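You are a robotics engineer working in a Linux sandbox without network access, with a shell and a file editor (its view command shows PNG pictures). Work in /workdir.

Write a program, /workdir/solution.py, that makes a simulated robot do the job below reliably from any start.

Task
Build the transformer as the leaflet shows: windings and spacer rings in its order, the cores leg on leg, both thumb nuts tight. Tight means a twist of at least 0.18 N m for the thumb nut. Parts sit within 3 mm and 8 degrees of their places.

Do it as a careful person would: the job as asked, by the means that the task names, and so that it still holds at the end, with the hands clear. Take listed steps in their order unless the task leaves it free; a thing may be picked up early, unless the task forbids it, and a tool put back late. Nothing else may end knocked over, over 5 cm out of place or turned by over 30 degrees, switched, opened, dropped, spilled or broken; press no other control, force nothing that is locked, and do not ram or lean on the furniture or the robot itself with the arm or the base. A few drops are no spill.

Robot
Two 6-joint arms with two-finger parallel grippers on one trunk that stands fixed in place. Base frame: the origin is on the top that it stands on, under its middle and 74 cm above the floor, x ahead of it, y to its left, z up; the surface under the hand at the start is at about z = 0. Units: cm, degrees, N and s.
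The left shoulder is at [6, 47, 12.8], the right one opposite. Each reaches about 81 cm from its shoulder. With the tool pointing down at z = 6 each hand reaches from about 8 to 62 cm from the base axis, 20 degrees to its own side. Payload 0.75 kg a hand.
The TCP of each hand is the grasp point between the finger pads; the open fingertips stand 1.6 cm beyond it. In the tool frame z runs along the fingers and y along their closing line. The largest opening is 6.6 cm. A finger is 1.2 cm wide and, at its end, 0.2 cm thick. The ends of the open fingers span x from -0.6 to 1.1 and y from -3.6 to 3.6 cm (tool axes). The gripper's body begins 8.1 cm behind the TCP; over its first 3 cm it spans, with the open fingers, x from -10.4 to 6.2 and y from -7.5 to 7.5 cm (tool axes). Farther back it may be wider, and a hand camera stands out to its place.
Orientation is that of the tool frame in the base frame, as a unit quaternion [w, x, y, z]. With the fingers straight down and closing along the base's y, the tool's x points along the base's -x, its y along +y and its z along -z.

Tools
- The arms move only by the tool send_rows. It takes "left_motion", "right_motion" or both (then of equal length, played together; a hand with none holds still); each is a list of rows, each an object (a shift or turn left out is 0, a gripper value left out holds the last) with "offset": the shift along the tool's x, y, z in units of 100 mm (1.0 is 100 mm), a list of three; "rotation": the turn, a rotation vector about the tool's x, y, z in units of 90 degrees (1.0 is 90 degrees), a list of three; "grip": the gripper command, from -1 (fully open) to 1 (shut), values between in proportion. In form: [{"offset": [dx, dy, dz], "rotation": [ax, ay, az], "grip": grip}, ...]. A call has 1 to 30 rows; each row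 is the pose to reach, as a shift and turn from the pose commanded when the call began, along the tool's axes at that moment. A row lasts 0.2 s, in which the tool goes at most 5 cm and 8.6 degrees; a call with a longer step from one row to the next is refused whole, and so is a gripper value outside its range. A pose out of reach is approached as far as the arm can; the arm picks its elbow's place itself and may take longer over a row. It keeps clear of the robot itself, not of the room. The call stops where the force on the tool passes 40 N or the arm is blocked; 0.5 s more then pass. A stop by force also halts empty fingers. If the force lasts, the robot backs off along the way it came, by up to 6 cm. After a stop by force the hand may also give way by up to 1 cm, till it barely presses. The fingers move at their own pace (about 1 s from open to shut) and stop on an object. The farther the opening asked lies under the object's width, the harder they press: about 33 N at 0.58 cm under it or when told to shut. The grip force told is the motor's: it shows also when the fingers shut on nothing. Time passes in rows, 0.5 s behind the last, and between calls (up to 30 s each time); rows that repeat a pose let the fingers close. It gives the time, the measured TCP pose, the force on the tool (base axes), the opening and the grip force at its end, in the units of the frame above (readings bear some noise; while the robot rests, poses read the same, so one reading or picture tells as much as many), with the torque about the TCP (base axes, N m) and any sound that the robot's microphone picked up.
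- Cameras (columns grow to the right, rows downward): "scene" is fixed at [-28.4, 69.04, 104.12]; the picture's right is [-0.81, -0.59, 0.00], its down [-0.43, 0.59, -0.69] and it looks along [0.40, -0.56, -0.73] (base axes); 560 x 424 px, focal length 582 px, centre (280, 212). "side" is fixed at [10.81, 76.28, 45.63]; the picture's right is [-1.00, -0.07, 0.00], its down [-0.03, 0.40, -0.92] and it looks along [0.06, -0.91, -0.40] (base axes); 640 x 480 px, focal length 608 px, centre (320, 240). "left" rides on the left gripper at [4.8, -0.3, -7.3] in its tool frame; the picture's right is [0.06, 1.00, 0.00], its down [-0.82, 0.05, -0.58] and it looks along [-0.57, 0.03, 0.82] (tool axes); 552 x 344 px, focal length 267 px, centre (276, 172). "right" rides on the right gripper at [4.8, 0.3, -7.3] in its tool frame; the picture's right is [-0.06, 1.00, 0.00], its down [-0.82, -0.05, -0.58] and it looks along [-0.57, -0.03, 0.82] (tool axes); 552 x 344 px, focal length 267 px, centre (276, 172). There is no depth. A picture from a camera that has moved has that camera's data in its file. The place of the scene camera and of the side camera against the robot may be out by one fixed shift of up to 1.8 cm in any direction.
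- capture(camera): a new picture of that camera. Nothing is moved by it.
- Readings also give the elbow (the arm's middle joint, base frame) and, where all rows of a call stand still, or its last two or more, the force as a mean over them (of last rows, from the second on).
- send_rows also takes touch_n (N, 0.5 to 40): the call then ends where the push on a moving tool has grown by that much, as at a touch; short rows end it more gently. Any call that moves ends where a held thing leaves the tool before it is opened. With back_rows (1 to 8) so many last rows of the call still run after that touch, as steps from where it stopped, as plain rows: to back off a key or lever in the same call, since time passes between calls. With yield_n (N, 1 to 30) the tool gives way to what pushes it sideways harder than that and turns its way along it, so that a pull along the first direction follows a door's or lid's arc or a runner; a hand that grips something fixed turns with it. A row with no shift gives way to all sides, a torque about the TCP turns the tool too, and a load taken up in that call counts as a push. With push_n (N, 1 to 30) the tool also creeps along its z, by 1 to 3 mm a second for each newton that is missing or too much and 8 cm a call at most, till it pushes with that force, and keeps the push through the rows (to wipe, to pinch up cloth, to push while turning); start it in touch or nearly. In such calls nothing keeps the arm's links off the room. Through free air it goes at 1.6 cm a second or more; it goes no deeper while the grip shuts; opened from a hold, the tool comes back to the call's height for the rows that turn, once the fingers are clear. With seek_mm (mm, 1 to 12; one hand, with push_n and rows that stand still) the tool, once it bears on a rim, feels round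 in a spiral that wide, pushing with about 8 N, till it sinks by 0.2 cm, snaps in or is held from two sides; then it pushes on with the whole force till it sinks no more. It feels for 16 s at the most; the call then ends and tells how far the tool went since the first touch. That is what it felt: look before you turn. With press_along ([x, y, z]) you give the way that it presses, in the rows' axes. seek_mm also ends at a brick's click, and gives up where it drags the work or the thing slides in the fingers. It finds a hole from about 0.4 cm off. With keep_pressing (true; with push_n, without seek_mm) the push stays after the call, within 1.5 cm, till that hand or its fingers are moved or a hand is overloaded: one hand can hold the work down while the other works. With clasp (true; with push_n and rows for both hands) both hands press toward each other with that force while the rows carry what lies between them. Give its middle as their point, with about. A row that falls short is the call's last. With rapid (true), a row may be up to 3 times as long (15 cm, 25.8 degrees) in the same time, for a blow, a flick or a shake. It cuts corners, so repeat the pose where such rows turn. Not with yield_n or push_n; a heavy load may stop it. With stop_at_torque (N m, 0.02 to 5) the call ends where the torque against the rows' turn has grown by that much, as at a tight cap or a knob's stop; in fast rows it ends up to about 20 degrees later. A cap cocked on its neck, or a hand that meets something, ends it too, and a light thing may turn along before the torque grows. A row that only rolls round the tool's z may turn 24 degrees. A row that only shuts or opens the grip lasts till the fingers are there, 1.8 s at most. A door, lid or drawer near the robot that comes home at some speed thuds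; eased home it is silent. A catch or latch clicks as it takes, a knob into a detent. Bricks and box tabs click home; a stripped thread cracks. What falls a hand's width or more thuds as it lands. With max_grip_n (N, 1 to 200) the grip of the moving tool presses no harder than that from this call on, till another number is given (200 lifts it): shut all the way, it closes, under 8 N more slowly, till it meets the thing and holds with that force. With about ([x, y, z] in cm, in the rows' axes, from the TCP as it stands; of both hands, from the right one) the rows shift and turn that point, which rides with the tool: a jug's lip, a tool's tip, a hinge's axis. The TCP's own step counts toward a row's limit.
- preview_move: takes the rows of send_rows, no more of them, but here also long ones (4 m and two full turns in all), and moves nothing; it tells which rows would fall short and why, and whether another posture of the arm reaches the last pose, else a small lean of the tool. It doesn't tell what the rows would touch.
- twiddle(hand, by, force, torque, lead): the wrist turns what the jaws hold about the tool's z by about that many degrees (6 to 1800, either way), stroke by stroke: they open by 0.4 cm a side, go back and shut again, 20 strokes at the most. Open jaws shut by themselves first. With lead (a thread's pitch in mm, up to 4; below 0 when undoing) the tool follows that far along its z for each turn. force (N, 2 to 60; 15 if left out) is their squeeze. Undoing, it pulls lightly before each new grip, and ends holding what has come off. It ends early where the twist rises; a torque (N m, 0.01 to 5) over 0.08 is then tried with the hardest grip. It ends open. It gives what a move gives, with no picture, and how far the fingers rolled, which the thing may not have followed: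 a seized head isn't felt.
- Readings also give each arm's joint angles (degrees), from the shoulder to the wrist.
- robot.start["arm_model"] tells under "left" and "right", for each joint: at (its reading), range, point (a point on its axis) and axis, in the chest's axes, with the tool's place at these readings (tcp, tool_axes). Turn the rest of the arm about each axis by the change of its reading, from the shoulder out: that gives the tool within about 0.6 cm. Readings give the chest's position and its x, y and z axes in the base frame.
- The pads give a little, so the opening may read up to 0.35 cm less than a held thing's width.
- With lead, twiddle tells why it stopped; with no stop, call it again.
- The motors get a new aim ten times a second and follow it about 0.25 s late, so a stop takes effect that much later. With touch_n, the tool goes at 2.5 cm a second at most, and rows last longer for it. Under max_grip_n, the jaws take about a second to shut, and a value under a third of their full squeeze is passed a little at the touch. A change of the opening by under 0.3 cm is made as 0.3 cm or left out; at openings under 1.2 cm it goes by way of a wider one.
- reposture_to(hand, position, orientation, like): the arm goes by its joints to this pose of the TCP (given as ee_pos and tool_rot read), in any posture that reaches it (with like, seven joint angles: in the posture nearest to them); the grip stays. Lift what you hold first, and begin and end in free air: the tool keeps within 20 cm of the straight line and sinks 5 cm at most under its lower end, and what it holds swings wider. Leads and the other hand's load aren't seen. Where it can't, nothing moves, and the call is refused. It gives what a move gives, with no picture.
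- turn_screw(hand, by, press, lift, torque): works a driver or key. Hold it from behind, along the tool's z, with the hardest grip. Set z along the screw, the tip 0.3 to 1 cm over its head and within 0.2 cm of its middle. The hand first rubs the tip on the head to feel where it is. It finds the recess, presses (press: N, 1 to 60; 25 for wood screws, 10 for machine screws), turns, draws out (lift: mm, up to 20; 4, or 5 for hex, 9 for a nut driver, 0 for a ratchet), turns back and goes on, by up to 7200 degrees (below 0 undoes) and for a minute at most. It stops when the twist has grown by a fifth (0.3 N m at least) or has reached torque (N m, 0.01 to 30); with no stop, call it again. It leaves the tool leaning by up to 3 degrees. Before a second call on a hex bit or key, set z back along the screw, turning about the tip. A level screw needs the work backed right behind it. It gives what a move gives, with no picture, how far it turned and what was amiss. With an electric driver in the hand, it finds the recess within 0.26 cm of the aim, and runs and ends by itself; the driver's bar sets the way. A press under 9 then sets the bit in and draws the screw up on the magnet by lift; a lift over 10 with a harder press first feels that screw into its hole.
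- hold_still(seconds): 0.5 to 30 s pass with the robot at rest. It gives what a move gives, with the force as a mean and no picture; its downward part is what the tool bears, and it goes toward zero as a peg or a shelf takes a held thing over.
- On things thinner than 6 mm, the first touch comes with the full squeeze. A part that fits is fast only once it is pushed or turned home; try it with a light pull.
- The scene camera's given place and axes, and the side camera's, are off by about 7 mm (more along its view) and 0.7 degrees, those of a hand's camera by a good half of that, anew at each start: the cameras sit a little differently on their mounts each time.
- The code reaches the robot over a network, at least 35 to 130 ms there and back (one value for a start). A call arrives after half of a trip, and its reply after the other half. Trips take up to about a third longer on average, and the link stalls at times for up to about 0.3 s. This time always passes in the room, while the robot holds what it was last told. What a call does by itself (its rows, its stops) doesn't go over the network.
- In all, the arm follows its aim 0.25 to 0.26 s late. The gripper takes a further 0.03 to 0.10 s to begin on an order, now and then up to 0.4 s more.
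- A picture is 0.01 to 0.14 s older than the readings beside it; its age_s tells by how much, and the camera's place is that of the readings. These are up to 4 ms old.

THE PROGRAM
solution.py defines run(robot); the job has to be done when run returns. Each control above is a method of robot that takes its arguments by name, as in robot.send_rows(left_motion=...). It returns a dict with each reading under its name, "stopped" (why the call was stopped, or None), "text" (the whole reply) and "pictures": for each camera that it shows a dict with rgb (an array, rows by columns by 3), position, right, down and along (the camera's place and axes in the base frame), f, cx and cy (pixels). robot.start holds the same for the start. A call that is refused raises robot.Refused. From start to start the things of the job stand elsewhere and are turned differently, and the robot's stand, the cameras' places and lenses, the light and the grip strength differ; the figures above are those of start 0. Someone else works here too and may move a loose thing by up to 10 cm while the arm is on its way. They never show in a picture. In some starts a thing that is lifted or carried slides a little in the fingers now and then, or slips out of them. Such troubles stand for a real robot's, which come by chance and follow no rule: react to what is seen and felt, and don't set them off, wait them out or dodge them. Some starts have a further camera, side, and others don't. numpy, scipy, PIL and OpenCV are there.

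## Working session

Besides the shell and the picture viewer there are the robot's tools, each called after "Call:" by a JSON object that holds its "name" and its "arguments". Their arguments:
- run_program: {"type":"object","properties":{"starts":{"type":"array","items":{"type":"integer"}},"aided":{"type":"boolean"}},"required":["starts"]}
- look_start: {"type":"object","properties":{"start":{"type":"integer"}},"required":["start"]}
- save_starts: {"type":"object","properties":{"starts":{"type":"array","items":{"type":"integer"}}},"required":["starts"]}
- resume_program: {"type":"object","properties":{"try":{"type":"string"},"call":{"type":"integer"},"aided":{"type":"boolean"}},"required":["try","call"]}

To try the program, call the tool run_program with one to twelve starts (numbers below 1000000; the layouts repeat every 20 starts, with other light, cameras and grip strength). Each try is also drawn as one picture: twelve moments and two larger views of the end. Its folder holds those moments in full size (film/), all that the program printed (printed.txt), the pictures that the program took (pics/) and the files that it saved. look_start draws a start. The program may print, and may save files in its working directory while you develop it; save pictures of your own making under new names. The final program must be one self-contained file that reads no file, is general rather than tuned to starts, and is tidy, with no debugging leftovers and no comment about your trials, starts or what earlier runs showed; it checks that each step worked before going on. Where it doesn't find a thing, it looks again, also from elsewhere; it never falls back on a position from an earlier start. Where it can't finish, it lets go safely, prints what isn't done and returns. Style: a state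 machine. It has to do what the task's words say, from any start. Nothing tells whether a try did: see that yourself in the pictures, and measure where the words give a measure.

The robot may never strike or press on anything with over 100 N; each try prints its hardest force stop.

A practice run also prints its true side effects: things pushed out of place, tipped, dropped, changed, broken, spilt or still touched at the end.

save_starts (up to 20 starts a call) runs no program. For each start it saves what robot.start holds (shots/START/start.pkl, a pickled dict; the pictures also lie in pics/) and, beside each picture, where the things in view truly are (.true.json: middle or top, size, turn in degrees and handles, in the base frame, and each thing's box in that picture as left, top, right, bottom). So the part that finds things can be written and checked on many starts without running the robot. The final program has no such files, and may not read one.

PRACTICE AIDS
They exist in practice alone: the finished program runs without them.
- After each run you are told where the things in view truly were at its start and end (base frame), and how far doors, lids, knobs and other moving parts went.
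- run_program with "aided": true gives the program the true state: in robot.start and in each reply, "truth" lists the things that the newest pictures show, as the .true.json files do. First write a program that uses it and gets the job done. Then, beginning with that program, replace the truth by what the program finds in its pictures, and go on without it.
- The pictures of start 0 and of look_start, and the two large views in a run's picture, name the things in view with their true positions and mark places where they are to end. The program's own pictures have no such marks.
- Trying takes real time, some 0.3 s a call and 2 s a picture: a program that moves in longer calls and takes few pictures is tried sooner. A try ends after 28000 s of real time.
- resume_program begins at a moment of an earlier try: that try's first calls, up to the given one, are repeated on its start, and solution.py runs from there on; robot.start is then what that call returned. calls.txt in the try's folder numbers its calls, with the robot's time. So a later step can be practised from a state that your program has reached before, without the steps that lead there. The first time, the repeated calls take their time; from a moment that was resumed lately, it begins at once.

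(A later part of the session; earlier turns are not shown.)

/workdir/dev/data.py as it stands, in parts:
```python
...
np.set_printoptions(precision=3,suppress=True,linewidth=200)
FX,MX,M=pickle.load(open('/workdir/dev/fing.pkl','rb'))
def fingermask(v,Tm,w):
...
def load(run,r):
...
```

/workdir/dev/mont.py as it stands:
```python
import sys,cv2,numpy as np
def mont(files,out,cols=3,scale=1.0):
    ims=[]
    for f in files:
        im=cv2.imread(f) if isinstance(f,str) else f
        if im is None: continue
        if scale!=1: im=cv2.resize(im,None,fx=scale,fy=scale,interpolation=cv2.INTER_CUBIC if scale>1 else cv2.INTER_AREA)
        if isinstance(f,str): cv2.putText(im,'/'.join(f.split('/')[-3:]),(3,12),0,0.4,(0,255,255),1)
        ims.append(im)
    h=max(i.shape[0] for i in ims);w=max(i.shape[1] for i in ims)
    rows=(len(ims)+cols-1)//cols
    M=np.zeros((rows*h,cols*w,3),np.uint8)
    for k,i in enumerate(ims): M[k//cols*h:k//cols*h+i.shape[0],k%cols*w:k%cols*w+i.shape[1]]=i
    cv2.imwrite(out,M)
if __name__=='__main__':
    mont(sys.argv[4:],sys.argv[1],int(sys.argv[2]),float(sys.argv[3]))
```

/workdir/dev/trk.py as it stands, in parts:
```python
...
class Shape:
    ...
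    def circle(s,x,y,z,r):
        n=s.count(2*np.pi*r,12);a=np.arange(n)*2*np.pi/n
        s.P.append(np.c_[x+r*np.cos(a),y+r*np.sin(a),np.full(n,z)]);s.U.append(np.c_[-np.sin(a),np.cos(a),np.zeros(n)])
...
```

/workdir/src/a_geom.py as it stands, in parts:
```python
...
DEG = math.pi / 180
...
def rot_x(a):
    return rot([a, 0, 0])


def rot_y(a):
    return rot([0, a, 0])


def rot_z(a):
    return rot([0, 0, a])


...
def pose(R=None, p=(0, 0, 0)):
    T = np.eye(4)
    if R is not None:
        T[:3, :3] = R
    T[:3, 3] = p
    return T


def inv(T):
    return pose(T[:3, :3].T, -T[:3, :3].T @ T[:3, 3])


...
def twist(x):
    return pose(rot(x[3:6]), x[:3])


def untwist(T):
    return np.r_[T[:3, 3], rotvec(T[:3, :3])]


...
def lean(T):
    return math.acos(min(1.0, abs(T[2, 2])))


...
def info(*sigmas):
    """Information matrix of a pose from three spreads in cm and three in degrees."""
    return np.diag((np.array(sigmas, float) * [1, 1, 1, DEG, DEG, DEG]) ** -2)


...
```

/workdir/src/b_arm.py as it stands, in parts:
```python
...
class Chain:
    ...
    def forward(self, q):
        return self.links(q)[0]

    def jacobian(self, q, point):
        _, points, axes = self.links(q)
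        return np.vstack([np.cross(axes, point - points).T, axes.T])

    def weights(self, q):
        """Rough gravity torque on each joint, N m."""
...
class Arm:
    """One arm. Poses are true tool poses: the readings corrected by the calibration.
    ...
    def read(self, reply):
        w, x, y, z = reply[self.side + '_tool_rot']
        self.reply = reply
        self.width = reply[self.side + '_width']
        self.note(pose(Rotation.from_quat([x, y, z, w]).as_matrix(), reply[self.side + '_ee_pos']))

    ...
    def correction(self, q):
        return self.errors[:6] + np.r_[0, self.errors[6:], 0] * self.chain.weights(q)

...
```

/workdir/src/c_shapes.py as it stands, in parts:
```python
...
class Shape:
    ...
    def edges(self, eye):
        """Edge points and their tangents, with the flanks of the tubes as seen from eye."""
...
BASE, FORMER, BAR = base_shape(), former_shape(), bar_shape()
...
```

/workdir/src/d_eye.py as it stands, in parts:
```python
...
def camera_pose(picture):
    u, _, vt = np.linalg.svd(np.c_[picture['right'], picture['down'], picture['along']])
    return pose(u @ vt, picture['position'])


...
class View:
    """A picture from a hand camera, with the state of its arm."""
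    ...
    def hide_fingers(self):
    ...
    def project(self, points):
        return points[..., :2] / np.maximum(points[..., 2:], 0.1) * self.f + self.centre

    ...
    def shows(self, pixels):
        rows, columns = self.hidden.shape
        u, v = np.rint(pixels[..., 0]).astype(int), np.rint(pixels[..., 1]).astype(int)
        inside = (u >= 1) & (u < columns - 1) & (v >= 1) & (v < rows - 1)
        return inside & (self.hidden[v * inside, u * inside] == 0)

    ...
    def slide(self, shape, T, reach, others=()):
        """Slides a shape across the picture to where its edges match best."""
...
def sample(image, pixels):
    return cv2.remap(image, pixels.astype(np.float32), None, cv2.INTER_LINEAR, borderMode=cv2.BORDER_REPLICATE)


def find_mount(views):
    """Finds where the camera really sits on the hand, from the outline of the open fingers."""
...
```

Call:
{"name": "run_program", "arguments": {"starts": [0,1,2,3,4,5,6,7,8,9,10,11]}}

```text
start 0: the program ran to its end; ended at 26 s after 32 calls; force stops 0; side effects: none; picture: runs/016_start0/film.png
truly, at the start (base frame, cm): 
truly, at the end (base frame, cm):

start 1: the program ran to its end; ended at 28 s after 32 calls; force stops 0; side effects: none; picture: runs/016_start1/film.png
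truly, at the start (base frame, cm): transformer base middle [29.0, -0.3, 4.4], turned -29.0 degrees; ferrite core middle [16.7, -9.3, 1.6], turned 105.0 degrees; ferrite core middle [25.9, 17.8, 1.6], turned -76.0 degrees; coil former middle [26.9, -13.2, 2.2], turned 43.0 degrees; copper winding middle [39.5, -15.9, 0.7], turned 83.0 degrees; spacer ring middle [32.7, -24.9, 1.6], turned -90.0 degrees; taped winding middle [12.0, 8.1, 0.6], turned 105.0 degrees; spacer ring middle [32.7, -32.1, 1.6], turned -90.0 degrees; red winding middle [39.9, -24.9, 1.8], turned -90.0 degrees; clamp bar middle [17.3, -20.0, 0.5], turned -116.0 degrees; thumb nut middle [32.7, -43.1, 0.7], turned -119.0 degrees; thumb nut middle [17.9, -33.4, 0.7], turned 39.0 degrees; ribbed parts rest middle [36.3, -28.5, 0.7], turned -90.0 degrees; yellow fuse middle [34.9, 29.0, 2.6], turned -90.0 degrees; orange fuse middle [30.9, 29.0, 2.6], turned -90.0 degrees; control card middle [39.3, 29.0, 3.2], turned -90.0 degrees
truly, at the end (base frame, cm): transformer base middle [29.0, -0.3, 4.4], turned -29.0 degrees; ferrite core middle [16.7, -9.3, 1.6], turned 105.0 degrees; ferrite core middle [25.9, 17.8, 1.6], turned -76.0 degrees; coil former middle [26.9, -13.2, 2.2], turned 43.0 degrees; copper winding middle [39.5, -15.9, 0.7], turned 83.0 degrees; spacer ring middle [32.7, -24.9, 1.6], turned -90.0 degrees; taped winding middle [12.0, 8.1, 0.6], turned 105.0 degrees; spacer ring middle [32.7, -32.1, 1.6], turned -90.0 degrees; red winding middle [39.9, -24.9, 1.8], turned -90.0 degrees; clamp bar middle [17.3, -20.0, 0.5], turned -116.0 degrees; thumb nut middle [32.7, -43.1, 0.7], turned -119.0 degrees; thumb nut middle [17.9, -33.4, 0.7], turned 39.0 degrees; orange fuse middle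 [34.9, 35.4, 2.6], turned -90.0 degrees; orange fuse middle [30.9, 35.4, 2.6], turned -90.0 degrees; driver card middle [39.3, 35.4, 3.2], turned -90.0 degrees; long terminal block middle [26.5, 35.4, 2.4], turned -90.0 degrees

start 2: the program ran to its end; ended at 31 s after 32 calls; force stops 0; side effects: none; picture: runs/016_start2/film.png
truly, at the start (base frame, cm): transformer base middle [23.3, -2.5, 4.4], turned -84.0 degrees; ferrite core middle [37.3, 6.6, 1.6], turned 121.0 degrees; ferrite core middle [14.8, 12.7, 1.6], turned -81.0 degrees; coil former middle [30.0, 29.6, 2.2], turned 74.0 degrees; copper winding middle [1.9, 9.9, 0.7], turned 45.0 degrees; spacer ring middle [23.1, -21.4, 1.6], turned -62.0 degrees; taped winding middle [25.5, 16.4, 0.6], turned 176.0 degrees; spacer ring middle [26.5, -27.7, 1.6], turned -62.0 degrees; red winding middle [29.4, -18.0, 1.8], turned -62.0 degrees; clamp bar middle [12.6, -2.1, 0.5], turned -70.0 degrees; thumb nut middle [14.1, -37.4, 0.7], turned 90.0 degrees; thumb nut middle [34.4, -4.6, 0.7], turned 0.0 degrees; yellow fuse middle [29.9, 39.0, 2.6], turned -90.0 degrees; control card middle [34.3, 39.0, 3.2], turned -90.0 degrees; orange fuse middle [25.9, 39.0, 2.6], turned -90.0 degrees; transformer leaflet middle [52.2, 10.6, 13.3], turned -93.0 degrees
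truly, at the end (base frame, cm): transformer base middle [23.3, -2.5, 4.4], turned -84.0 degrees; ferrite core middle [37.3, 6.6, 1.6], turned 121.0 degrees; ferrite core middle [14.8, 12.7, 1.6], turned -81.0 degrees; coil former middle [30.0, 29.6, 2.2], turned 74.0 degrees; copper winding middle [1.9, 9.9, 0.7], turned 45.0 degrees; spacer ring middle [23.1, -21.4, 1.6], turned -62.0 degrees; taped winding middle [25.5, 16.4, 0.6], turned 176.0 degrees; spacer ring middle [26.5, -27.7, 1.6], turned -62.0 degrees; red winding middle [29.4, -18.0, 1.8], turned -62.0 degrees; clamp bar middle [12.6, -2.1, 0.5], turned -70.0 degrees; thumb nut middle [14.1, -37.4, 0.7], turned 90.0 degrees; thumb nut middle [34.4, -4.6, 0.7], turned 0.0 degrees; yellow fuse middle [29.9, 39.0, 2.6], turned -90.0 degrees; control card middle [34.3, 39.0, 3.2], turned -90.0 degrees; orange fuse middle [29.9, 45.4, 2.6], turned -90.0 degrees; driver card middle [34.3, 45.4, 3.2], turned -90.0 degrees

start 3: the program ran to its end; ended at 30 s after 32 calls; force stops 0; side effects: none; picture: runs/016_start3/film.png
truly, at the start (base frame, cm): transformer base middle [33.0, -14.1, 4.4], turned 18.0 degrees; ferrite core middle [45.1, 16.6, 1.6], turned 175.0 degrees; ferrite core middle [11.1, 3.1, 1.6], turned -100.0 degrees; coil former middle [32.2, 1.2, 2.2], turned -24.0 degrees; copper winding middle [21.9, -2.3, 0.7], turned -172.0 degrees; spacer ring middle [30.0, -29.2, 1.6], turned -93.0 degrees; taped winding middle [12.0, -4.5, 0.6], turned 23.0 degrees; spacer ring middle [29.5, -36.3, 1.6], turned -93.0 degrees; red winding middle [37.2, -29.6, 1.8], turned -93.0 degrees; clamp bar middle [17.7, -26.1, 0.5], turned -101.0 degrees; thumb nut middle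 [43.8, -44.9, 0.7], turned -114.0 degrees; thumb nut middle [18.9, -39.4, 0.7], turned -118.0 degrees; ribbed parts rest middle [33.4, -33.0, 0.7], turned -93.0 degrees; orange fuse middle [30.9, 29.0, 2.6], turned -90.0 degrees; yellow fuse middle [34.9, 29.0, 2.6], turned -90.0 degrees; short terminal block middle [26.5, 29.0, 2.4], turned -90.0 degrees
truly, at the end (base frame, cm): transformer base middle [33.0, -14.1, 4.4], turned 18.0 degrees; ferrite core middle [45.1, 16.6, 1.6], turned 175.0 degrees; ferrite core middle [11.1, 3.1, 1.6], turned -100.0 degrees; coil former middle [32.2, 1.2, 2.2], turned -24.0 degrees; copper winding middle [21.9, -2.3, 0.7], turned -172.0 degrees; spacer ring middle [30.0, -29.2, 1.6], turned -93.0 degrees; taped winding middle [12.0, -4.5, 0.6], turned 23.0 degrees; spacer ring middle [29.5, -36.3, 1.6], turned -93.0 degrees; red winding middle [37.2, -29.6, 1.8], turned -93.0 degrees; clamp bar middle [17.7, -26.1, 0.5], turned -101.0 degrees; thumb nut middle [43.8, -44.9, 0.7], turned -114.0 degrees; thumb nut middle [18.9, -39.4, 0.7], turned -118.0 degrees; orange fuse middle [34.9, 35.4, 2.6], turned -90.0 degrees; orange fuse middle [30.9, 35.4, 2.6], turned -90.0 degrees; driver card middle [39.3, 35.4, 3.2], turned -90.0 degrees; yellow fuse middle [34.9, 29.0, 2.6], turned -90.0 degrees

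start 4: the program ran to its end; ended at 29 s after 32 calls; force stops 0; side effects: none; picture: runs/016_start4/film.png
truly, at the start (base frame, cm): 
truly, at the end (base frame, cm):

start 5: the program ran to its end; ended at 28 s after 32 calls; force stops 0; side effects: none; picture: runs/016_start5/film.png
truly, at the start (base frame, cm): 
truly, at the end (base frame, cm):

start 6: the program ran to its end; ended at 27 s after 32 calls; force stops 0; side effects: none; picture: runs/016_start6/film.png
truly, at the start (base frame, cm): transformer base middle [28.0, 5.9, 4.4], turned -160.0 degrees; ferrite core middle [44.8, 33.9, 1.6], turned 162.0 degrees; ferrite core middle [23.8, 18.4, 1.6], turned -61.0 degrees; coil former middle [16.4, 26.5, 2.2], turned -147.0 degrees; copper winding middle [34.0, 26.5, 0.7], turned -102.0 degrees; spacer ring middle [28.5, -12.8, 1.6], turned -98.0 degrees; taped winding middle [35.3, 19.1, 0.6], turned -21.0 degrees; spacer ring middle [27.6, -20.0, 1.6], turned -98.0 degrees; red winding middle [35.7, -13.8, 1.8], turned -98.0 degrees; clamp bar middle [8.5, 12.6, 0.5], turned -67.0 degrees; thumb nut middle [49.6, -20.2, 0.7], turned 53.0 degrees; thumb nut middle [12.8, -4.2, 0.7], turned 150.0 degrees; yellow fuse middle [29.9, 44.0, 2.6], turned -90.0 degrees; control card middle [34.3, 44.0, 3.2], turned -90.0 degrees; orange fuse middle [25.9, 44.0, 2.6], turned -90.0 degrees; orange fuse middle [29.9, 50.4, 2.6], turned -90.0 degrees
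truly, at the end (base frame, cm): transformer base middle [28.0, 5.9, 4.4], turned -160.0 degrees; ferrite core middle [44.8, 33.9, 1.6], turned 162.0 degrees; ferrite core middle [23.8, 18.4, 1.6], turned -61.0 degrees; coil former middle [16.4, 26.5, 2.2], turned -147.0 degrees; copper winding middle [34.0, 26.5, 0.7], turned -102.0 degrees; spacer ring middle [28.5, -12.8, 1.6], turned -98.0 degrees; taped winding middle [35.3, 19.1, 0.6], turned -21.0 degrees; spacer ring middle [27.6, -20.0, 1.6], turned -98.0 degrees; red winding middle [35.7, -13.8, 1.8], turned -98.0 degrees; clamp bar middle [8.5, 12.6, 0.5], turned -67.0 degrees; thumb nut middle [49.6, -20.2, 0.7], turned 53.0 degrees; thumb nut middle [12.8, -4.2, 0.7], turned 150.0 degrees; yellow fuse middle [29.9, 44.0, 2.6], turned -90.0 degrees; control card middle [34.3, 44.0, 3.2], turned -90.0 degrees; orange fuse middle [25.9, 44.0, 2.6], turned -90.0 degrees; orange fuse middle [29.9, 50.4, 2.6], turned -90.0 degrees

start 7: the program ran to its end; ended at 30 s after 32 calls; force stops 0; side effects: none; picture: runs/016_start7/film.png
truly, at the start (base frame, cm): transformer base middle [23.4, -1.1, 4.4], turned 63.0 degrees; ferrite core middle [34.2, 13.0, 1.6], turned -154.0 degrees; ferrite core middle [18.5, 15.8, 1.6], turned -128.0 degrees; coil former middle [43.1, 11.8, 2.2], turned -9.0 degrees; copper winding middle [47.7, 1.1, 0.7], turned 130.0 degrees; spacer ring middle [36.2, -13.9, 1.6], turned -93.0 degrees; taped winding middle [35.2, 6.5, 0.6], turned 79.0 degrees; spacer ring middle [35.9, -21.1, 1.6], turned -93.0 degrees; red winding middle [43.4, -14.2, 1.8], turned -93.0 degrees; clamp bar middle [24.8, -21.5, 0.5], turned -71.0 degrees; thumb nut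 middle [39.9, -5.5, 0.7], turned 154.0 degrees; thumb nut middle [51.8, -20.7, 0.7], turned -47.0 degrees; ribbed parts rest middle [39.7, -17.6, 0.7], turned -93.0 degrees; orange fuse middle [35.9, 39.0, 2.6], turned -90.0 degrees; transformer leaflet middle [62.7, 3.7, 13.3], turned -90.0 degrees; short terminal block middle [31.5, 39.0, 2.4], turned -90.0 degrees
truly, at the end (base frame, cm): transformer base middle [23.4, -1.1, 4.4], turned 63.0 degrees; ferrite core middle [34.2, 13.0, 1.6], turned -154.0 degrees; ferrite core middle [18.5, 15.8, 1.6], turned -128.0 degrees; coil former middle [43.1, 11.8, 2.2], turned -9.0 degrees; copper winding middle [47.7, 1.1, 0.7], turned 130.0 degrees; spacer ring middle [36.2, -13.9, 1.6], turned -93.0 degrees; taped winding middle [35.2, 6.5, 0.6], turned 79.0 degrees; spacer ring middle [35.9, -21.1, 1.6], turned -93.0 degrees; red winding middle [43.4, -14.2, 1.8], turned -93.0 degrees; clamp bar middle [24.8, -21.5, 0.5], turned -71.0 degrees; thumb nut middle [39.9, -5.5, 0.7], turned 154.0 degrees; thumb nut middle [51.8, -20.7, 0.7], turned -47.0 degrees; orange fuse middle [35.9, 39.0, 2.6], turned -90.0 degrees; orange fuse middle [35.9, 45.4, 2.6], turned -90.0 degrees; yellow fuse middle [39.9, 39.0, 2.6], turned -90.0 degrees; short terminal block middle [31.5, 39.0, 2.4], turned -90.0 degrees

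start 8: the program ran to its end; ended at 32 s after 32 calls; force stops 0; side effects: none; picture: runs/016_start8/film.png
truly, at the start (base frame, cm): transformer base middle [32.7, -7.1, 4.4], turned 48.0 degrees; ferrite core middle [8.5, 17.4, 1.6], turned -172.0 degrees; ferrite core middle [24.7, 16.2, 1.6], turned -80.0 degrees; coil former middle [13.0, 10.1, 2.2], turned -127.0 degrees; copper winding middle [26.0, 5.3, 0.7], turned -69.0 degrees; spacer ring middle [26.7, -29.5, 1.6], turned -77.0 degrees; taped winding middle [55.9, 7.4, 0.6], turned 13.0 degrees; spacer ring middle [28.3, -36.5, 1.6], turned -77.0 degrees; red winding middle [33.7, -27.8, 1.8], turned -77.0 degrees; clamp bar middle [11.3, -7.6, 0.5], turned -53.0 degrees; thumb nut middle [29.8, -20.0, 0.7], turned 46.0 degrees; thumb nut middle [15.9, -19.3, 0.7], turned 179.0 degrees; ribbed parts rest middle [31.0, -32.2, 0.7], turned -77.0 degrees; orange fuse middle [30.9, 29.0, 2.6], turned -90.0 degrees; yellow fuse middle [34.9, 29.0, 2.6], turned -90.0 degrees; control card middle [39.3, 29.0, 3.2], turned -90.0 degrees
truly, at the end (base frame, cm): transformer base middle [32.7, -7.1, 4.4], turned 48.0 degrees; ferrite core middle [8.5, 17.4, 1.6], turned -172.0 degrees; ferrite core middle [24.7, 16.2, 1.6], turned -80.0 degrees; coil former middle [13.0, 10.1, 2.2], turned -127.0 degrees; copper winding middle [26.0, 5.3, 0.7], turned -69.0 degrees; spacer ring middle [26.7, -29.5, 1.6], turned -77.0 degrees; taped winding middle [55.9, 7.4, 0.6], turned 13.0 degrees; spacer ring middle [28.3, -36.5, 1.6], turned -77.0 degrees; red winding middle [33.7, -27.8, 1.8], turned -77.0 degrees; clamp bar middle [11.3, -7.6, 0.5], turned -53.0 degrees; thumb nut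 middle [29.8, -20.0, 0.7], turned 46.0 degrees; thumb nut middle [15.9, -19.3, 0.7], turned 179.0 degrees; orange fuse middle [34.9, 35.4, 2.6], turned -90.0 degrees; orange fuse middle [30.9, 35.4, 2.6], turned -90.0 degrees; driver card middle [39.3, 35.4, 3.2], turned -90.0 degrees; long terminal block middle [26.5, 35.4, 2.4], turned -90.0 degrees

start 9: the program ran to its end; ended at 32 s after 32 calls; force stops 0; side effects: none; picture: runs/016_start9/film.png
truly, at the start (base frame, cm): transformer base middle [27.6, 3.5, 4.4], turned 115.0 degrees; ferrite core middle [17.7, 17.3, 1.6], turned 96.0 degrees; ferrite core middle [31.3, 34.7, 1.6], turned -72.0 degrees; coil former middle [19.6, 27.9, 2.2], turned -169.0 degrees; copper winding middle [11.7, 7.6, 0.7], turned -91.0 degrees; spacer ring middle [22.0, -12.9, 1.6], turned -85.0 degrees; taped winding middle [27.4, 24.7, 0.6], turned -5.0 degrees; spacer ring middle [22.6, -20.0, 1.6], turned -85.0 degrees; red winding middle [29.2, -12.3, 1.8], turned -85.0 degrees; clamp bar middle [10.1, -19.7, 0.5], turned 56.0 degrees; thumb nut middle [36.7, -27.0, 0.7], turned 149.0 degrees; thumb nut middle [13.6, -3.1, 0.7], turned 76.0 degrees; ribbed parts rest middle [25.9, -16.1, 0.7], turned -85.0 degrees; transformer leaflet middle [50.1, 7.0, 13.3], turned -92.0 degrees; orange fuse middle [25.9, 44.0, 2.6], turned -90.0 degrees; yellow fuse middle [29.9, 44.0, 2.6], turned -90.0 degrees
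truly, at the end (base frame, cm): transformer base middle [27.6, 3.5, 4.4], turned 115.0 degrees; ferrite core middle [17.7, 17.3, 1.6], turned 96.0 degrees; ferrite core middle [31.3, 34.7, 1.6], turned -72.0 degrees; coil former middle [19.6, 27.9, 2.2], turned -169.0 degrees; copper winding middle [11.7, 7.6, 0.7], turned -91.0 degrees; spacer ring middle [22.0, -12.9, 1.6], turned -85.0 degrees; taped winding middle [27.4, 24.7, 0.6], turned -5.0 degrees; spacer ring middle [22.6, -20.0, 1.6], turned -85.0 degrees; red winding middle [29.2, -12.3, 1.8], turned -85.0 degrees; clamp bar middle [10.1, -19.7, 0.5], turned 56.0 degrees; thumb nut middle [36.7, -27.0, 0.7], turned 149.0 degrees; thumb nut middle [13.6, -3.1, 0.7], turned 76.0 degrees; yellow fuse middle [29.9, 44.0, 2.6], turned -90.0 degrees; control card middle [34.3, 44.0, 3.2], turned -90.0 degrees; orange fuse middle [25.9, 44.0, 2.6], turned -90.0 degrees; orange fuse middle [29.9, 50.4, 2.6], turned -90.0 degrees

start 10: the program ran to its end; ended at 27 s after 32 calls; force stops 0; side effects: none; picture: runs/016_start10/film.png
truly, at the start (base frame, cm): transformer base middle [29.2, -5.5, 4.4], turned 45.0 degrees; ferrite core middle [31.7, 20.1, 1.6], turned 82.0 degrees; ferrite core middle [12.3, 19.6, 1.6], turned -94.0 degrees; coil former middle [11.0, -13.9, 2.2], turned 62.0 degrees; copper winding middle [15.2, 9.5, 0.7], turned -49.0 degrees; spacer ring middle [25.7, -23.4, 1.6], turned -86.0 degrees; taped winding middle [28.2, 8.3, 0.6], turned 123.0 degrees; spacer ring middle [26.2, -30.6, 1.6], turned -86.0 degrees; red winding middle [32.9, -22.9, 1.8], turned -86.0 degrees; clamp bar middle [13.3, -23.5, 0.5], turned 50.0 degrees; thumb nut middle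 [17.6, 0.1, 0.7], turned -42.0 degrees; thumb nut middle [40.4, -36.2, 0.7], turned 18.0 degrees; orange fuse middle [29.9, 40.4, 2.6], turned -90.0 degrees; orange fuse middle [25.9, 40.4, 2.6], turned -90.0 degrees; driver card middle [34.3, 40.4, 3.2], turned -90.0 degrees; long terminal block middle [21.5, 40.4, 2.4], turned -90.0 degrees
truly, at the end (base frame, cm): transformer base middle [29.2, -5.5, 4.4], turned 45.0 degrees; ferrite core middle [31.7, 20.1, 1.6], turned 82.0 degrees; ferrite core middle [12.3, 19.6, 1.6], turned -94.0 degrees; coil former middle [11.0, -13.9, 2.2], turned 62.0 degrees; copper winding middle [15.2, 9.5, 0.7], turned -49.0 degrees; spacer ring middle [25.7, -23.4, 1.6], turned -86.0 degrees; taped winding middle [28.2, 8.3, 0.6], turned 123.0 degrees; spacer ring middle [26.2, -30.6, 1.6], turned -86.0 degrees; red winding middle [32.9, -22.9, 1.8], turned -86.0 degrees; clamp bar middle [13.3, -23.5, 0.5], turned 50.0 degrees; thumb nut middle [17.6, 0.1, 0.7], turned -42.0 degrees; thumb nut middle [40.4, -36.2, 0.7], turned 18.0 degrees; orange fuse middle [29.9, 40.4, 2.6], turned -90.0 degrees; driver card middle [34.3, 40.4, 3.2], turned -90.0 degrees; yellow fuse middle [29.9, 34.0, 2.6], turned -90.0 degrees; control card middle [34.3, 34.0, 3.2], turned -90.0 degrees

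start 11: the program ran to its end; ended at 28 s after 32 calls; force stops 0; side effects: none; picture: runs/016_start11/film.png
truly, at the start (base frame, cm): 
truly, at the end (base frame, cm):
```

Call:
{"name": "run_program", "arguments": {"starts": [12,13,14,15,16,17,18,19]}}

```text
start 12: the program ran to its end; ended at 30 s after 32 calls; force stops 0; side effects: none; picture: runs/017_start12/film.png
truly, at the start (base frame, cm): transformer base middle [27.7, 4.9, 4.4], turned 6.0 degrees; ferrite core middle [16.5, -3.2, 1.6], turned 102.0 degrees; ferrite core middle [34.0, 24.5, 1.6], turned -128.0 degrees; coil former middle [23.0, 35.9, 2.2], turned -170.0 degrees; copper winding middle [39.9, 4.4, 0.7], turned 19.0 degrees; spacer ring middle [31.3, -11.2, 1.6], turned -101.0 degrees; taped winding middle [28.9, 14.9, 0.6], turned -14.0 degrees; spacer ring middle [30.0, -18.3, 1.6], turned -101.0 degrees; red winding middle [38.4, -12.6, 1.8], turned -101.0 degrees; clamp bar middle [48.2, -32.1, 0.5], turned -69.0 degrees; thumb nut middle [23.4, -25.1, 0.7], turned 109.0 degrees; thumb nut middle [12.7, -30.9, 0.7], turned 45.0 degrees; ribbed parts rest middle [34.2, -15.4, 0.7], turned -101.0 degrees; transformer leaflet middle [54.3, 7.3, 13.3], turned -90.0 degrees; orange fuse middle [30.9, 44.0, 2.6], turned -90.0 degrees; yellow fuse middle [34.9, 44.0, 2.6], turned -90.0 degrees
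truly, at the end (base frame, cm): transformer base middle [27.7, 4.9, 4.4], turned 6.0 degrees; ferrite core middle [16.5, -3.2, 1.6], turned 102.0 degrees; ferrite core middle [34.0, 24.5, 1.6], turned -128.0 degrees; coil former middle [23.0, 35.9, 2.2], turned -170.0 degrees; copper winding middle [39.9, 4.4, 0.7], turned 19.0 degrees; spacer ring middle [31.3, -11.2, 1.6], turned -101.0 degrees; taped winding middle [28.9, 14.9, 0.6], turned -14.0 degrees; spacer ring middle [30.0, -18.3, 1.6], turned -101.0 degrees; red winding middle [38.4, -12.6, 1.8], turned -101.0 degrees; clamp bar middle [48.2, -32.1, 0.5], turned -69.0 degrees; thumb nut middle [23.4, -25.1, 0.7], turned 109.0 degrees; thumb nut middle [12.7, -30.9, 0.7], turned 45.0 degrees; yellow fuse middle [34.9, 44.0, 2.6], turned -90.0 degrees; orange fuse middle [30.9, 44.0, 2.6], turned -90.0 degrees; control card middle [39.3, 44.0, 3.2], turned -90.0 degrees; short terminal block middle [26.5, 44.0, 2.4], turned -90.0 degrees

start 13: the program ran to its end; ended at 30 s after 32 calls; force stops 0; side effects: none; picture: runs/017_start13/film.png
truly, at the start (base frame, cm): 
truly, at the end (base frame, cm):

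start 14: the program ran to its end; ended at 30 s after 32 calls; force stops 0; side effects: none; picture: runs/017_start14/film.png
truly, at the start (base frame, cm): 
truly, at the end (base frame, cm):

start 15: the program ran to its end; ended at 30 s after 32 calls; force stops 0; side effects: none; picture: runs/017_start15/film.png
truly, at the start (base frame, cm): transformer base middle [26.2, -6.7, 4.4], turned -107.0 degrees; ferrite core middle [27.2, 6.4, 1.6], turned -173.0 degrees; ferrite core middle [29.9, 13.8, 1.6], turned -72.0 degrees; coil former middle [40.0, 3.1, 2.2], turned 86.0 degrees; copper winding middle [11.1, 3.9, 0.7], turned -142.0 degrees; spacer ring middle [29.3, -20.0, 1.6], turned -89.0 degrees; taped winding middle [42.1, 16.3, 0.6], turned 77.0 degrees; spacer ring middle [29.5, -27.2, 1.6], turned -89.0 degrees; red winding middle [36.5, -19.9, 1.8], turned -89.0 degrees; clamp bar middle [24.9, -45.6, 0.5], turned 11.0 degrees; thumb nut middle [36.9, -37.1, 0.7], turned -99.0 degrees; thumb nut middle [39.7, -7.9, 0.7], turned -41.0 degrees; ribbed parts rest middle [33.0, -23.5, 0.7], turned -89.0 degrees; transformer leaflet middle [56.2, -8.9, 13.3], turned -89.0 degrees; orange fuse middle [30.9, 34.0, 2.6], turned -90.0 degrees; yellow fuse middle [34.9, 34.0, 2.6], turned -90.0 degrees
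truly, at the end (base frame, cm): transformer base middle [26.2, -6.7, 4.4], turned -107.0 degrees; ferrite core middle [27.2, 6.4, 1.6], turned -173.0 degrees; ferrite core middle [29.9, 13.8, 1.6], turned -72.0 degrees; coil former middle [40.0, 3.1, 2.2], turned 86.0 degrees; copper winding middle [11.1, 3.9, 0.7], turned -142.0 degrees; spacer ring middle [29.3, -20.0, 1.6], turned -89.0 degrees; taped winding middle [42.1, 16.3, 0.6], turned 77.0 degrees; spacer ring middle [29.5, -27.2, 1.6], turned -89.0 degrees; red winding middle [36.5, -19.9, 1.8], turned -89.0 degrees; clamp bar middle [24.9, -45.6, 0.5], turned 11.0 degrees; thumb nut middle [36.9, -37.1, 0.7], turned -99.0 degrees; thumb nut middle [39.7, -7.9, 0.7], turned -41.0 degrees; orange fuse middle [30.9, 40.4, 2.6], turned -90.0 degrees; yellow fuse middle [34.9, 34.0, 2.6], turned -90.0 degrees; orange fuse middle [30.9, 34.0, 2.6], turned -90.0 degrees; control card middle [39.3, 34.0, 3.2], turned -90.0 degrees

start 16: the program ran to its end; ended at 30 s after 32 calls; force stops 0; side effects: none; picture: runs/017_start16/film.png
truly, at the start (base frame, cm): 
truly, at the end (base frame, cm):

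start 17: the program ran to its end; ended at 32 s after 32 calls; force stops 0; side effects: none; picture: runs/017_start17/film.png
truly, at the start (base frame, cm): transformer base middle [31.0, 2.4, 4.4], turned 47.0 degrees; ferrite core middle [37.8, 25.5, 1.6], turned -72.0 degrees; ferrite core middle [26.4, 16.0, 1.6], turned -123.0 degrees; coil former middle [36.2, 15.9, 2.2], turned 115.0 degrees; copper winding middle [46.8, 20.8, 0.7], turned -156.0 degrees; spacer ring middle [29.5, -12.9, 1.6], turned -96.0 degrees; taped winding middle [14.1, 28.1, 0.6], turned -52.0 degrees; spacer ring middle [28.7, -20.1, 1.6], turned -96.0 degrees; red winding middle [36.6, -13.7, 1.8], turned -96.0 degrees; clamp bar middle [35.0, -33.9, 0.5], turned 160.0 degrees; thumb nut middle [44.7, -5.5, 0.7], turned -59.0 degrees; thumb nut middle [16.3, -17.8, 0.7], turned -96.0 degrees; ribbed parts rest middle [32.7, -16.9, 0.7], turned -96.0 degrees; transformer leaflet middle [62.4, -2.7, 13.3], turned -88.0 degrees; orange fuse middle [35.9, 39.0, 2.6], turned -90.0 degrees; short terminal block middle [31.5, 39.0, 2.4], turned -90.0 degrees
truly, at the end (base frame, cm): transformer base middle [31.0, 2.4, 4.4], turned 47.0 degrees; ferrite core middle [37.8, 25.5, 1.6], turned -72.0 degrees; ferrite core middle [26.4, 16.0, 1.6], turned -123.0 degrees; coil former middle [36.2, 15.9, 2.2], turned 115.0 degrees; copper winding middle [46.8, 20.8, 0.7], turned -156.0 degrees; spacer ring middle [29.5, -12.9, 1.6], turned -96.0 degrees; taped winding middle [14.1, 28.1, 0.6], turned -52.0 degrees; spacer ring middle [28.7, -20.1, 1.6], turned -96.0 degrees; red winding middle [36.6, -13.7, 1.8], turned -96.0 degrees; clamp bar middle [35.0, -33.9, 0.5], turned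 160.0 degrees; thumb nut middle [44.7, -5.5, 0.7], turned -59.0 degrees; thumb nut middle [16.3, -17.8, 0.7], turned -96.0 degrees; orange fuse middle [35.9, 39.0, 2.6], turned -90.0 degrees; orange fuse middle [35.9, 45.4, 2.6], turned -90.0 degrees; yellow fuse middle [39.9, 39.0, 2.6], turned -90.0 degrees; short terminal block middle [31.5, 39.0, 2.4], turned -90.0 degrees

start 18: the program ran to its end; ended at 32 s after 32 calls; force stops 0; side effects: none; picture: runs/017_start18/film.png
truly, at the start (base frame, cm): 
truly, at the end (base frame, cm):

start 19: the program ran to its end; ended at 28 s after 32 calls; force stops 0; side effects: none; picture: runs/017_start19/film.png
truly, at the start (base frame, cm): transformer base middle [23.0, 0.4, 4.4], turned 26.0 degrees; ferrite core middle [46.0, -3.8, 1.6], turned -84.0 degrees; ferrite core middle [39.0, 20.0, 1.6], turned -101.0 degrees; coil former middle [15.6, 15.9, 2.2], turned -176.0 degrees; copper winding middle [37.9, 12.3, 0.7], turned 134.0 degrees; spacer ring middle [43.8, -17.7, 1.6], turned -85.0 degrees; taped winding middle [10.0, 4.3, 0.6], turned -102.0 degrees; spacer ring middle [44.4, -24.8, 1.6], turned -85.0 degrees; red winding middle [51.0, -17.1, 1.8], turned -85.0 degrees; clamp bar middle [16.0, -14.0, 0.5], turned 20.0 degrees; thumb nut middle [29.3, -11.0, 0.7], turned -18.0 degrees; thumb nut middle [34.1, -26.5, 0.7], turned -60.0 degrees; ribbed parts rest middle [47.7, -21.0, 0.7], turned -85.0 degrees; orange fuse middle [35.9, 39.0, 2.6], turned -90.0 degrees; short terminal block middle [31.5, 39.0, 2.4], turned -90.0 degrees; yellow fuse middle [39.9, 39.0, 2.6], turned -90.0 degrees
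truly, at the end (base frame, cm): transformer base middle [23.0, 0.4, 4.4], turned 26.0 degrees; ferrite core middle [46.0, -3.8, 1.6], turned -84.0 degrees; ferrite core middle [39.0, 20.0, 1.6], turned -101.0 degrees; coil former middle [15.6, 15.9, 2.2], turned -176.0 degrees; copper winding middle [37.9, 12.3, 0.7], turned 134.0 degrees; spacer ring middle [43.8, -17.7, 1.6], turned -85.0 degrees; taped winding middle [10.0, 4.3, 0.6], turned -102.0 degrees; spacer ring middle [44.4, -24.8, 1.6], turned -85.0 degrees; red winding middle [51.0, -17.1, 1.8], turned -85.0 degrees; clamp bar middle [16.0, -14.0, 0.5], turned 20.0 degrees; thumb nut middle [29.3, -11.0, 0.7], turned -18.0 degrees; thumb nut middle [34.1, -26.5, 0.7], turned -60.0 degrees; orange fuse middle [35.9, 39.0, 2.6], turned -90.0 degrees; orange fuse middle [35.9, 45.4, 2.6], turned -90.0 degrees; yellow fuse middle [39.9, 39.0, 2.6], turned -90.0 degrees; short terminal block middle [31.5, 39.0, 2.4], turned -90.0 degrees
```

```bash
cd /workdir
cat > src/e_calib.py <<'E'


# ---------------------------------------------------------------- calibration

class Calibration:
    """Finds the arms' joint errors from pictures of things that stand level and still."""

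    SPREAD = np.array([1.0, 1.2, 1.2, 3.0, 2.5, 3.0, 0.12, 0.12, 0.15, 0.15]) * DEG

    def __init__(self, arms):
        self.arms, self.marks, self.sightings = arms, [], []

    def new_mark(self, place):
        self.marks.append(place)
        return len(self.marks) - 1

    def add(self, view, shape, fit, mark):
        """Books a fit, trusting it no more than the arm's readings and the shape's sizes deserve."""
        ray = -inv(fit.pose)[:3, 3]
        size, tilt = (0.002, 0.1) if shape is BASE else (0.02, 3.0)
        modes = [np.r_[size * ray, 0, 0, 0]]
        for axis in np.eye(3):
            modes += [np.r_[0.04 * axis, 0, 0, 0], np.r_[np.cross(axis, ray), axis] * 0.08 * DEG,
                      np.r_[0, 0, 0, axis] * tilt * DEG]
        noise = np.array(modes).T @ np.array(modes)
        information = fit.information @ np.linalg.inv(np.eye(6) + noise @ fit.information)
        self.sightings.append((view.arm, view.q, inv(view.arm.mount @ fit.pose), information, mark))

    def solve(self, rounds=2, tolerance=12.0):
        first_mark = 10 * len(self.arms)
        for _ in range(rounds):
            prior = np.r_[np.tile(self.SPREAD, len(self.arms)) ** -2, np.full(3 * len(self.marks), 1e-2)]
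            H = np.diag(prior)
            b = -prior * np.r_[np.concatenate([arm.errors for arm in self.arms]), np.zeros(3 * len(self.marks))]
            for arm, q, seen, information, mark in self.sightings:
                place, true_q = self.marks[mark], q + arm.correction(q)
                error = untwist(seen @ inv(arm.chain.forward(true_q)) @ place)
                joints = -np.kron(np.eye(2), place[:3, :3].T) @ arm.chain.jacobian(true_q, place[:3, 3])
                J = np.c_[joints, (joints * arm.chain.weights(q))[:, 1:5], np.eye(6)[:, [0, 1, 5]]]
                weight = information / (1 + error @ information @ error / tolerance)
                index = np.r_[10 * self.arms.index(arm) + np.arange(10), first_mark + 3 * mark + np.arange(3)]
                H[np.ix_(index, index)] += J.T @ weight @ J
                b[index] -= J.T @ weight @ error
            change = np.linalg.solve(H, b)
            for k, arm in enumerate(self.arms):
                arm.errors = arm.errors + change[10 * k:10 * k + 10]
            for k, (x, y, yaw) in enumerate(change[first_mark:].reshape(-1, 3)):
                self.marks[k] = self.marks[k] @ pose(rot_z(yaw), (x, y, 0))
E
cat > dev/lib.py <<'E'
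import glob,pickle,sys,json,os,time
sys.path.insert(0,'/workdir/dev')
for f in sorted(glob.glob('/workdir/src/*.py')): exec(compile(open(f).read(),f,'exec'))
from mont import mont
def say(*a): print(*a)
def truth(s):
    T={}
    for f in glob.glob(f'/workdir/shots/{s}/pics/*.true.json'):
        d=json.load(open(f));d=d if isinstance(d,list) else d.get('things',[])
        for t in d:
            T[(t['name'],tuple(t['centre']))]=t
    return list(T.values())
def survey(s):
    L=pickle.load(open(glob.glob(f'/workdir/runs/01[67]_start{s}/log.pkl')[0],'rb'))
    class Rb: start=L[0]
    arms={k:Arm(Rb,k) for k in('left','right')};V=[]
    for k,A in arms.items():
        W=[];M=[]
        for e in L[1:]:
            if e['side']==k: A.read(e['reply']);W.append(View(e['p'],A));M.append(inv(A.reading)@camera_pose(e['p']))
        A.mount=M[0]@twist(np.mean([untwist(inv(M[0])@m) for m in M],0));A.mount=find_mount(W)
        V+=[v.hide_fingers() for v in W]
    return list(arms.values()),V
def draw(v,items,scale=3,crop=True,gamma=.7):
    im=cv2.resize(((v.rgb[:,:,::-1]/255.)**gamma*255).astype(np.uint8),None,fx=scale,fy=scale,interpolation=cv2.INTER_CUBIC);A=[]
    for k,(sh,T,*o) in enumerate(items):
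        E=v.edges(sh,T,o[0] if o else ())
        for p in E.pixels: cv2.circle(im,tuple(np.rint(((p+.5)*scale-.5)*16).astype(int)),int(5*scale),[(0,255,0),(255,0,255),(255,255,0)][k%3],-1,cv2.LINE_AA,4)
        A.append(E.pixels)
    A=np.vstack(A) if A else []
    if crop and len(A):
        a=np.maximum((A.min(0)-12)*scale,0).astype(int);b=((A.max(0)+12)*scale).astype(int);im=im[a[1]:b[1],a[0]:b[0]]
    return im
E
cat > src/f_find.py <<'E'


# ---------------------------------------------------------------- finding things on the bench

CELL = 0.2
BENCH_X, BENCH_Y = np.arange(-12, 68, CELL), np.arange(-66, 56, CELL)
GRID = np.stack(np.meshgrid(BENCH_X, BENCH_Y, indexing='ij'), -1)
Sighting = collections.namedtuple('Sighting', 'score shape view fit')


def from_above(view, image, z):
    """An image laid onto the bench's grid at height z, and where that is seen well."""
    camera = view.camera
    points = np.dstack([GRID, np.full(GRID.shape[:2], z)]) - camera[:3, 3]
    pixels = view.project(points @ camera[:3, :3])
    steep = np.hypot(points[..., 0], points[..., 1]) < -1.3 * points[..., 2]
    return sample(image, pixels), view.shows(pixels) & steep


def stencil(inside, around, yaw):
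    """Two masks of the bench's grid, given as tests of a point in the thing's own frame."""
    x, y = np.mgrid[-40:41, -40:41] * CELL
    x, y = x * math.cos(yaw) + y * math.sin(yaw), y * math.cos(yaw) - x * math.sin(yaw)
    masks = [test(np.abs(x), np.abs(y)).astype(np.float32) for test in (inside, around)]
    return [mask / mask.sum() for mask in masks]


def peaks(view, likeness, z, inside, around, yaws, least):
    """Places where a picture is more alike inside a stencil than around it, best first."""
    top, seen = from_above(view, likeness, z)
    if not seen.any():
        return []
    j, i, columns, rows = cv2.boundingRect(seen.astype(np.uint8))
    window = np.s_[i:i + rows, j:j + columns]
    top = (top * seen)[window]
    scores = []
    for yaw in yaws:
        inner, outer = stencil(inside, around, yaw)
        scores.append(cv2.filter2D(top, -1, inner - outer, borderType=cv2.BORDER_CONSTANT))
    best, turn = np.max(scores, axis=0), np.argmax(scores, axis=0)
    found = np.argwhere((best > least) & (best == cv2.dilate(best, np.ones((15, 15), np.uint8))))
    return sorted([(best[a, b], pose(rot_z(yaws[turn[a, b]]), (*GRID[window][a, b], 0))) for a, b in found],
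                  key=lambda peak: -peak[0])


def within(x, y, length, width):
    return (x < length) & (y < width)


def base_guesses(view):
    """The base gives itself away by the thin dark frame of its pocket."""
    light = np.log(view.image.mean(2) + 10)
    grooves = np.clip(cv2.morphologyEx(light, cv2.MORPH_BLACKHAT, np.ones((11, 11), np.uint8)), 0, 0.8) / 0.8
    return peaks(view, grooves, 1.05, lambda x, y: within(x, y, 3.5, 1.6) & ~within(x, y, 3.0, 1.1),
                 lambda x, y: within(x, y, 2.5, 0.7) | within(x, y, 4.8, 3.0) & ~within(x, y, 4.0, 2.1),
                 np.arange(0, 180, 7.5) * DEG, 0.25)


def sight_base(view, guess):
    """Fits the base in a picture whose camera may still be some degrees off."""
    start = view.slide(BASE, inv(view.camera) @ guess, 8)
    fits = [view.fit(BASE, start @ pose(rot_y(a * DEG) @ rot_x(b * DEG)), info(1, 1, 2, 5, 5, 6), reaches=(8, 5, 3, 2, 2))
            for a, b in ((0, 0), (4, 0), (-4, 0), (0, 4), (0, -4))]
    fit = max(fits, key=lambda f: f.support)
    return Sighting(fit.support * min(1.0, fit.amount / 120), BASE, view, fit)
E
cat > /tmp/t.py <<'E'
exec(open('/workdir/dev/lib.py').read())
for s in range(20):
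    t0=time.time();arms,V=survey(s);t1=time.time()
    G=sorted([(sc,i,g) for i,v in enumerate(V) for sc,g in base_guesses(v)],key=lambda x:-x[0]);t2=time.time()
    print(s,[(t['centre'],t['yaw']) for t in truth(s) if 'base' in t['name']],'%.1f %.1f'%(t1-t0,t2-t1),len(G))
    for sc,i,g in G[:6]:
        S=sight_base(V[i],g);W=V[i].camera@S.fit.pose
        print('    v%d %.2f %s sup %.2f amt %d -> %s tilt %.1f'%(i,sc,g[:2,3].round(0),S.fit.support,S.fit.amount,W[:3,3].round(1),lean(W)/DEG)) if s%3==0 else print('%s%.2f/%.2f'%(' ' if i<7 else ' r',sc,S.score),end='')
    print()
E
export OMP_NUM_THREADS=1 OPENBLAS_NUM_THREADS=1; python /tmp/t.py
```

```text
0 [] 0.3 1.7 109
    v6 0.76 [31.  3.] sup 0.99 amt 242 -> [30.9  3.  -0.4] tilt 2.0
    v3 0.72 [31.  3.] sup 0.98 amt 324 -> [31.2  2.7 -0.3] tilt 1.7
    v10 0.63 [30.  5.] sup 0.98 amt 263 -> [29.4  3.6  1.2] tilt 4.3
    v11 0.62 [30.  4.] sup 0.89 amt 182 -> [29.8  3.5  0.3] tilt 3.8
    v2 0.54 [31.  3.] sup 0.98 amt 222 -> [31.2  2.6 -0.2] tilt 1.8
    v5 0.46 [31.  3.] sup 1.00 amt 175 -> [31.   2.9 -0.3] tilt 2.1

1 [([29.0, -0.3, 4.4], -29.0)] 0.3 1.7 90
 r0.82/0.98 0.78/0.98 r0.66/0.99 0.60/0.58 0.51/0.98 0.50/0.52
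2 [([23.3, -2.5, 4.4], -84.0)] 0.3 1.5 89
 r0.68/0.99 0.67/0.95 0.54/0.43 0.52/0.52 0.50/0.43 0.48/0.52
3 [([33.0, -14.1, 4.4], 18.0)] 0.3 1.8 104
    v3 0.82 [ 32. -14.] sup 0.97 amt 350 -> [ 32.1 -14.4  -0.4] tilt 1.4
    v13 0.66 [ 33. -15.] sup 0.99 amt 311 -> [ 32.7 -14.5  -0.2] tilt 1.2
    v11 0.64 [ 33. -15.] sup 0.97 amt 246 -> [ 32.7 -15.   -0.4] tilt 1.5
    v12 0.64 [ 33. -15.] sup 0.98 amt 259 -> [ 32.7 -14.8  -0.4] tilt 1.4
    v9 0.62 [ 33. -16.] sup 0.99 amt 237 -> [ 32.7 -15.5  -0.4] tilt 2.2
    v10 0.62 [ 32. -15.] sup 0.98 amt 259 -> [ 32.6 -15.2  -0.5] tilt 1.7

4 [] 0.3 1.7 94
 r0.68/0.94 0.58/0.98 0.55/0.49 0.54/0.93 0.51/0.43 r0.50/0.61
5 [] 0.3 1.7 97
 0.89/0.99 0.86/0.99 r0.68/0.99 r0.64/0.99 0.58/0.68 0.46/0.63
6 [([28.0, 5.9, 4.4], -160.0)] 0.3 1.7 91
    v6 0.72 [28.  6.] sup 0.98 amt 305 -> [28.3  6.2 -0.2] tilt 0.2
    v3 0.71 [28.  6.] sup 0.99 amt 322 -> [28.3  5.9 -0.1] tilt 0.3
    v5 0.67 [28.  6.] sup 0.98 amt 240 -> [28.3  6.1 -0.2] tilt 0.9
    v4 0.56 [28.  6.] sup 0.95 amt 286 -> [28.4  6.  -0.2] tilt 0.8
    v2 0.54 [64.  1.] sup 0.38 amt 313 -> [63.4  1.7  0.8] tilt 3.0
    v3 0.53 [64.  1.] sup 0.42 amt 349 -> [64.5  1.6  0.4] tilt 4.6

7 [([23.4, -1.1, 4.4], 63.0)] 0.3 1.6 75
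 r0.68/0.98 0.60/0.98 0.58/0.96 0.44/0.75 0.40/0.72 r0.39/0.47
8 [([32.7, -7.1, 4.4], 48.0)] 0.3 1.6 89
 0.74/0.96 0.65/0.95 r0.61/0.99 r0.57/0.99 r0.54/1.00 0.49/0.58
9 [([27.6, 3.5, 4.4], 115.0)] 0.3 1.7 116
    v11 0.72 [26.  1.] sup 1.00 amt 326 -> [25.6  1.9 -1.2] tilt 2.1
    v10 0.68 [26.  0.] sup 0.99 amt 283 -> [25.6  1.2 -1.5] tilt 2.9
    v3 0.65 [29.  5.] sup 0.98 amt 311 -> [28.9  4.4 -0.5] tilt 2.0
    v6 0.59 [28.  5.] sup 0.97 amt 274 -> [28.5  5.4 -0.7] tilt 3.2
    v5 0.56 [29.  5.] sup 1.00 amt 215 -> [28.7  5.1 -0.6] tilt 2.9
    v0 0.55 [59.  4.] sup 0.42 amt 287 -> [60.3  4.4 -1.6] tilt 3.7

10 [([29.2, -5.5, 4.4], 45.0)] 0.3 1.5 93
 0.71/0.98 r0.68/0.99 r0.61/0.35 r0.49/0.99 0.46/0.42 r0.41/0.43
11 [] 0.3 1.8 104
 0.79/1.00 0.77/1.00 0.49/0.51 0.41/0.67 0.40/0.83 r0.40/0.46
12 [([27.7, 4.9, 4.4], 6.0)] 0.3 1.9 96
    v11 0.75 [28.  3.] sup 0.98 amt 282 -> [28.4  4.  -1.3] tilt 3.4
    v10 0.72 [28.  3.] sup 0.96 amt 317 -> [28.4  3.8 -1.5] tilt 3.3
    v6 0.66 [28.  6.] sup 0.92 amt 303 -> [28.   6.1 -0.5] tilt 0.8
    v3 0.64 [28.  6.] sup 0.93 amt 313 -> [28.2  5.7 -0.5] tilt 1.0
    v5 0.62 [28.  6.] sup 0.95 amt 263 -> [28.1  6.  -0.5] tilt 1.3
    v3 0.55 [66.  5.] sup 0.36 amt 332 -> [65.4  5.5  0.8] tilt 9.5

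13 [] 0.3 1.6 108
 0.89/0.99 r0.82/0.99 r0.75/0.99 0.65/0.99 0.48/0.60 0.47/0.62
14 [] 0.3 1.6 76
 r0.72/0.98 0.68/0.95 0.57/0.46 0.56/0.41 0.56/0.42 0.55/0.40
15 [([26.2, -6.7, 4.4], -107.0)] 0.3 1.8 82
    v3 0.66 [27. -6.] sup 0.96 amt 327 -> [27.3 -6.4 -0.7] tilt 1.7
    v4 0.65 [27. -6.] sup 0.96 amt 255 -> [27.2 -6.3 -0.7] tilt 1.9
    v10 0.61 [27. -8.] sup 0.99 amt 349 -> [27.1 -7.6 -0.5] tilt 1.6
    v11 0.58 [27. -8.] sup 0.98 amt 292 -> [27.  -7.9 -0.6] tilt 1.9
    v2 0.46 [39. 51.] sup 0.50 amt 265 -> [39.2 51.8  0.1] tilt 2.0
    v3 0.44 [30. 48.] sup 0.69 amt 302 -> [29.4 47.2  1.2] tilt 5.5

16 [] 0.3 1.8 91
 0.81/0.96 r0.78/0.99 r0.73/0.97 0.61/0.95 r0.61/0.95 r0.51/0.99
17 [([31.0, 2.4, 4.4], 47.0)] 0.3 1.7 63
 r0.75/0.98 r0.71/0.99 0.68/0.97 0.49/1.00 0.45/0.63 0.45/0.97
18 [] 0.3 1.8 116
    v3 0.79 [29. -4.] sup 0.98 amt 304 -> [28.2 -3.6  1.8] tilt 6.8
    v10 0.79 [31.  1.] sup 0.99 amt 353 -> [31.3  0.5  0.9] tilt 3.6
    v2 0.55 [65. -2.] sup 0.53 amt 322 -> [64.9 -0.8  0.5] tilt 5.6
    v9 0.52 [31.  1.] sup 0.98 amt 212 -> [31.2  0.4  0.9] tilt 3.6
    v0 0.48 [63.  0.] sup 0.56 amt 204 -> [65.2 -1.1 -0.9] tilt 13.4
    v3 0.48 [38. 52.] sup 0.70 amt 211 -> [36.6 51.8 -0.7] tilt 2.0

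19 [([23.0, 0.4, 4.4], 26.0)] 0.3 1.7 108
 0.81/0.98 r0.79/0.98 r0.73/0.98 0.48/0.65 0.46/0.73 0.45/0.69
```

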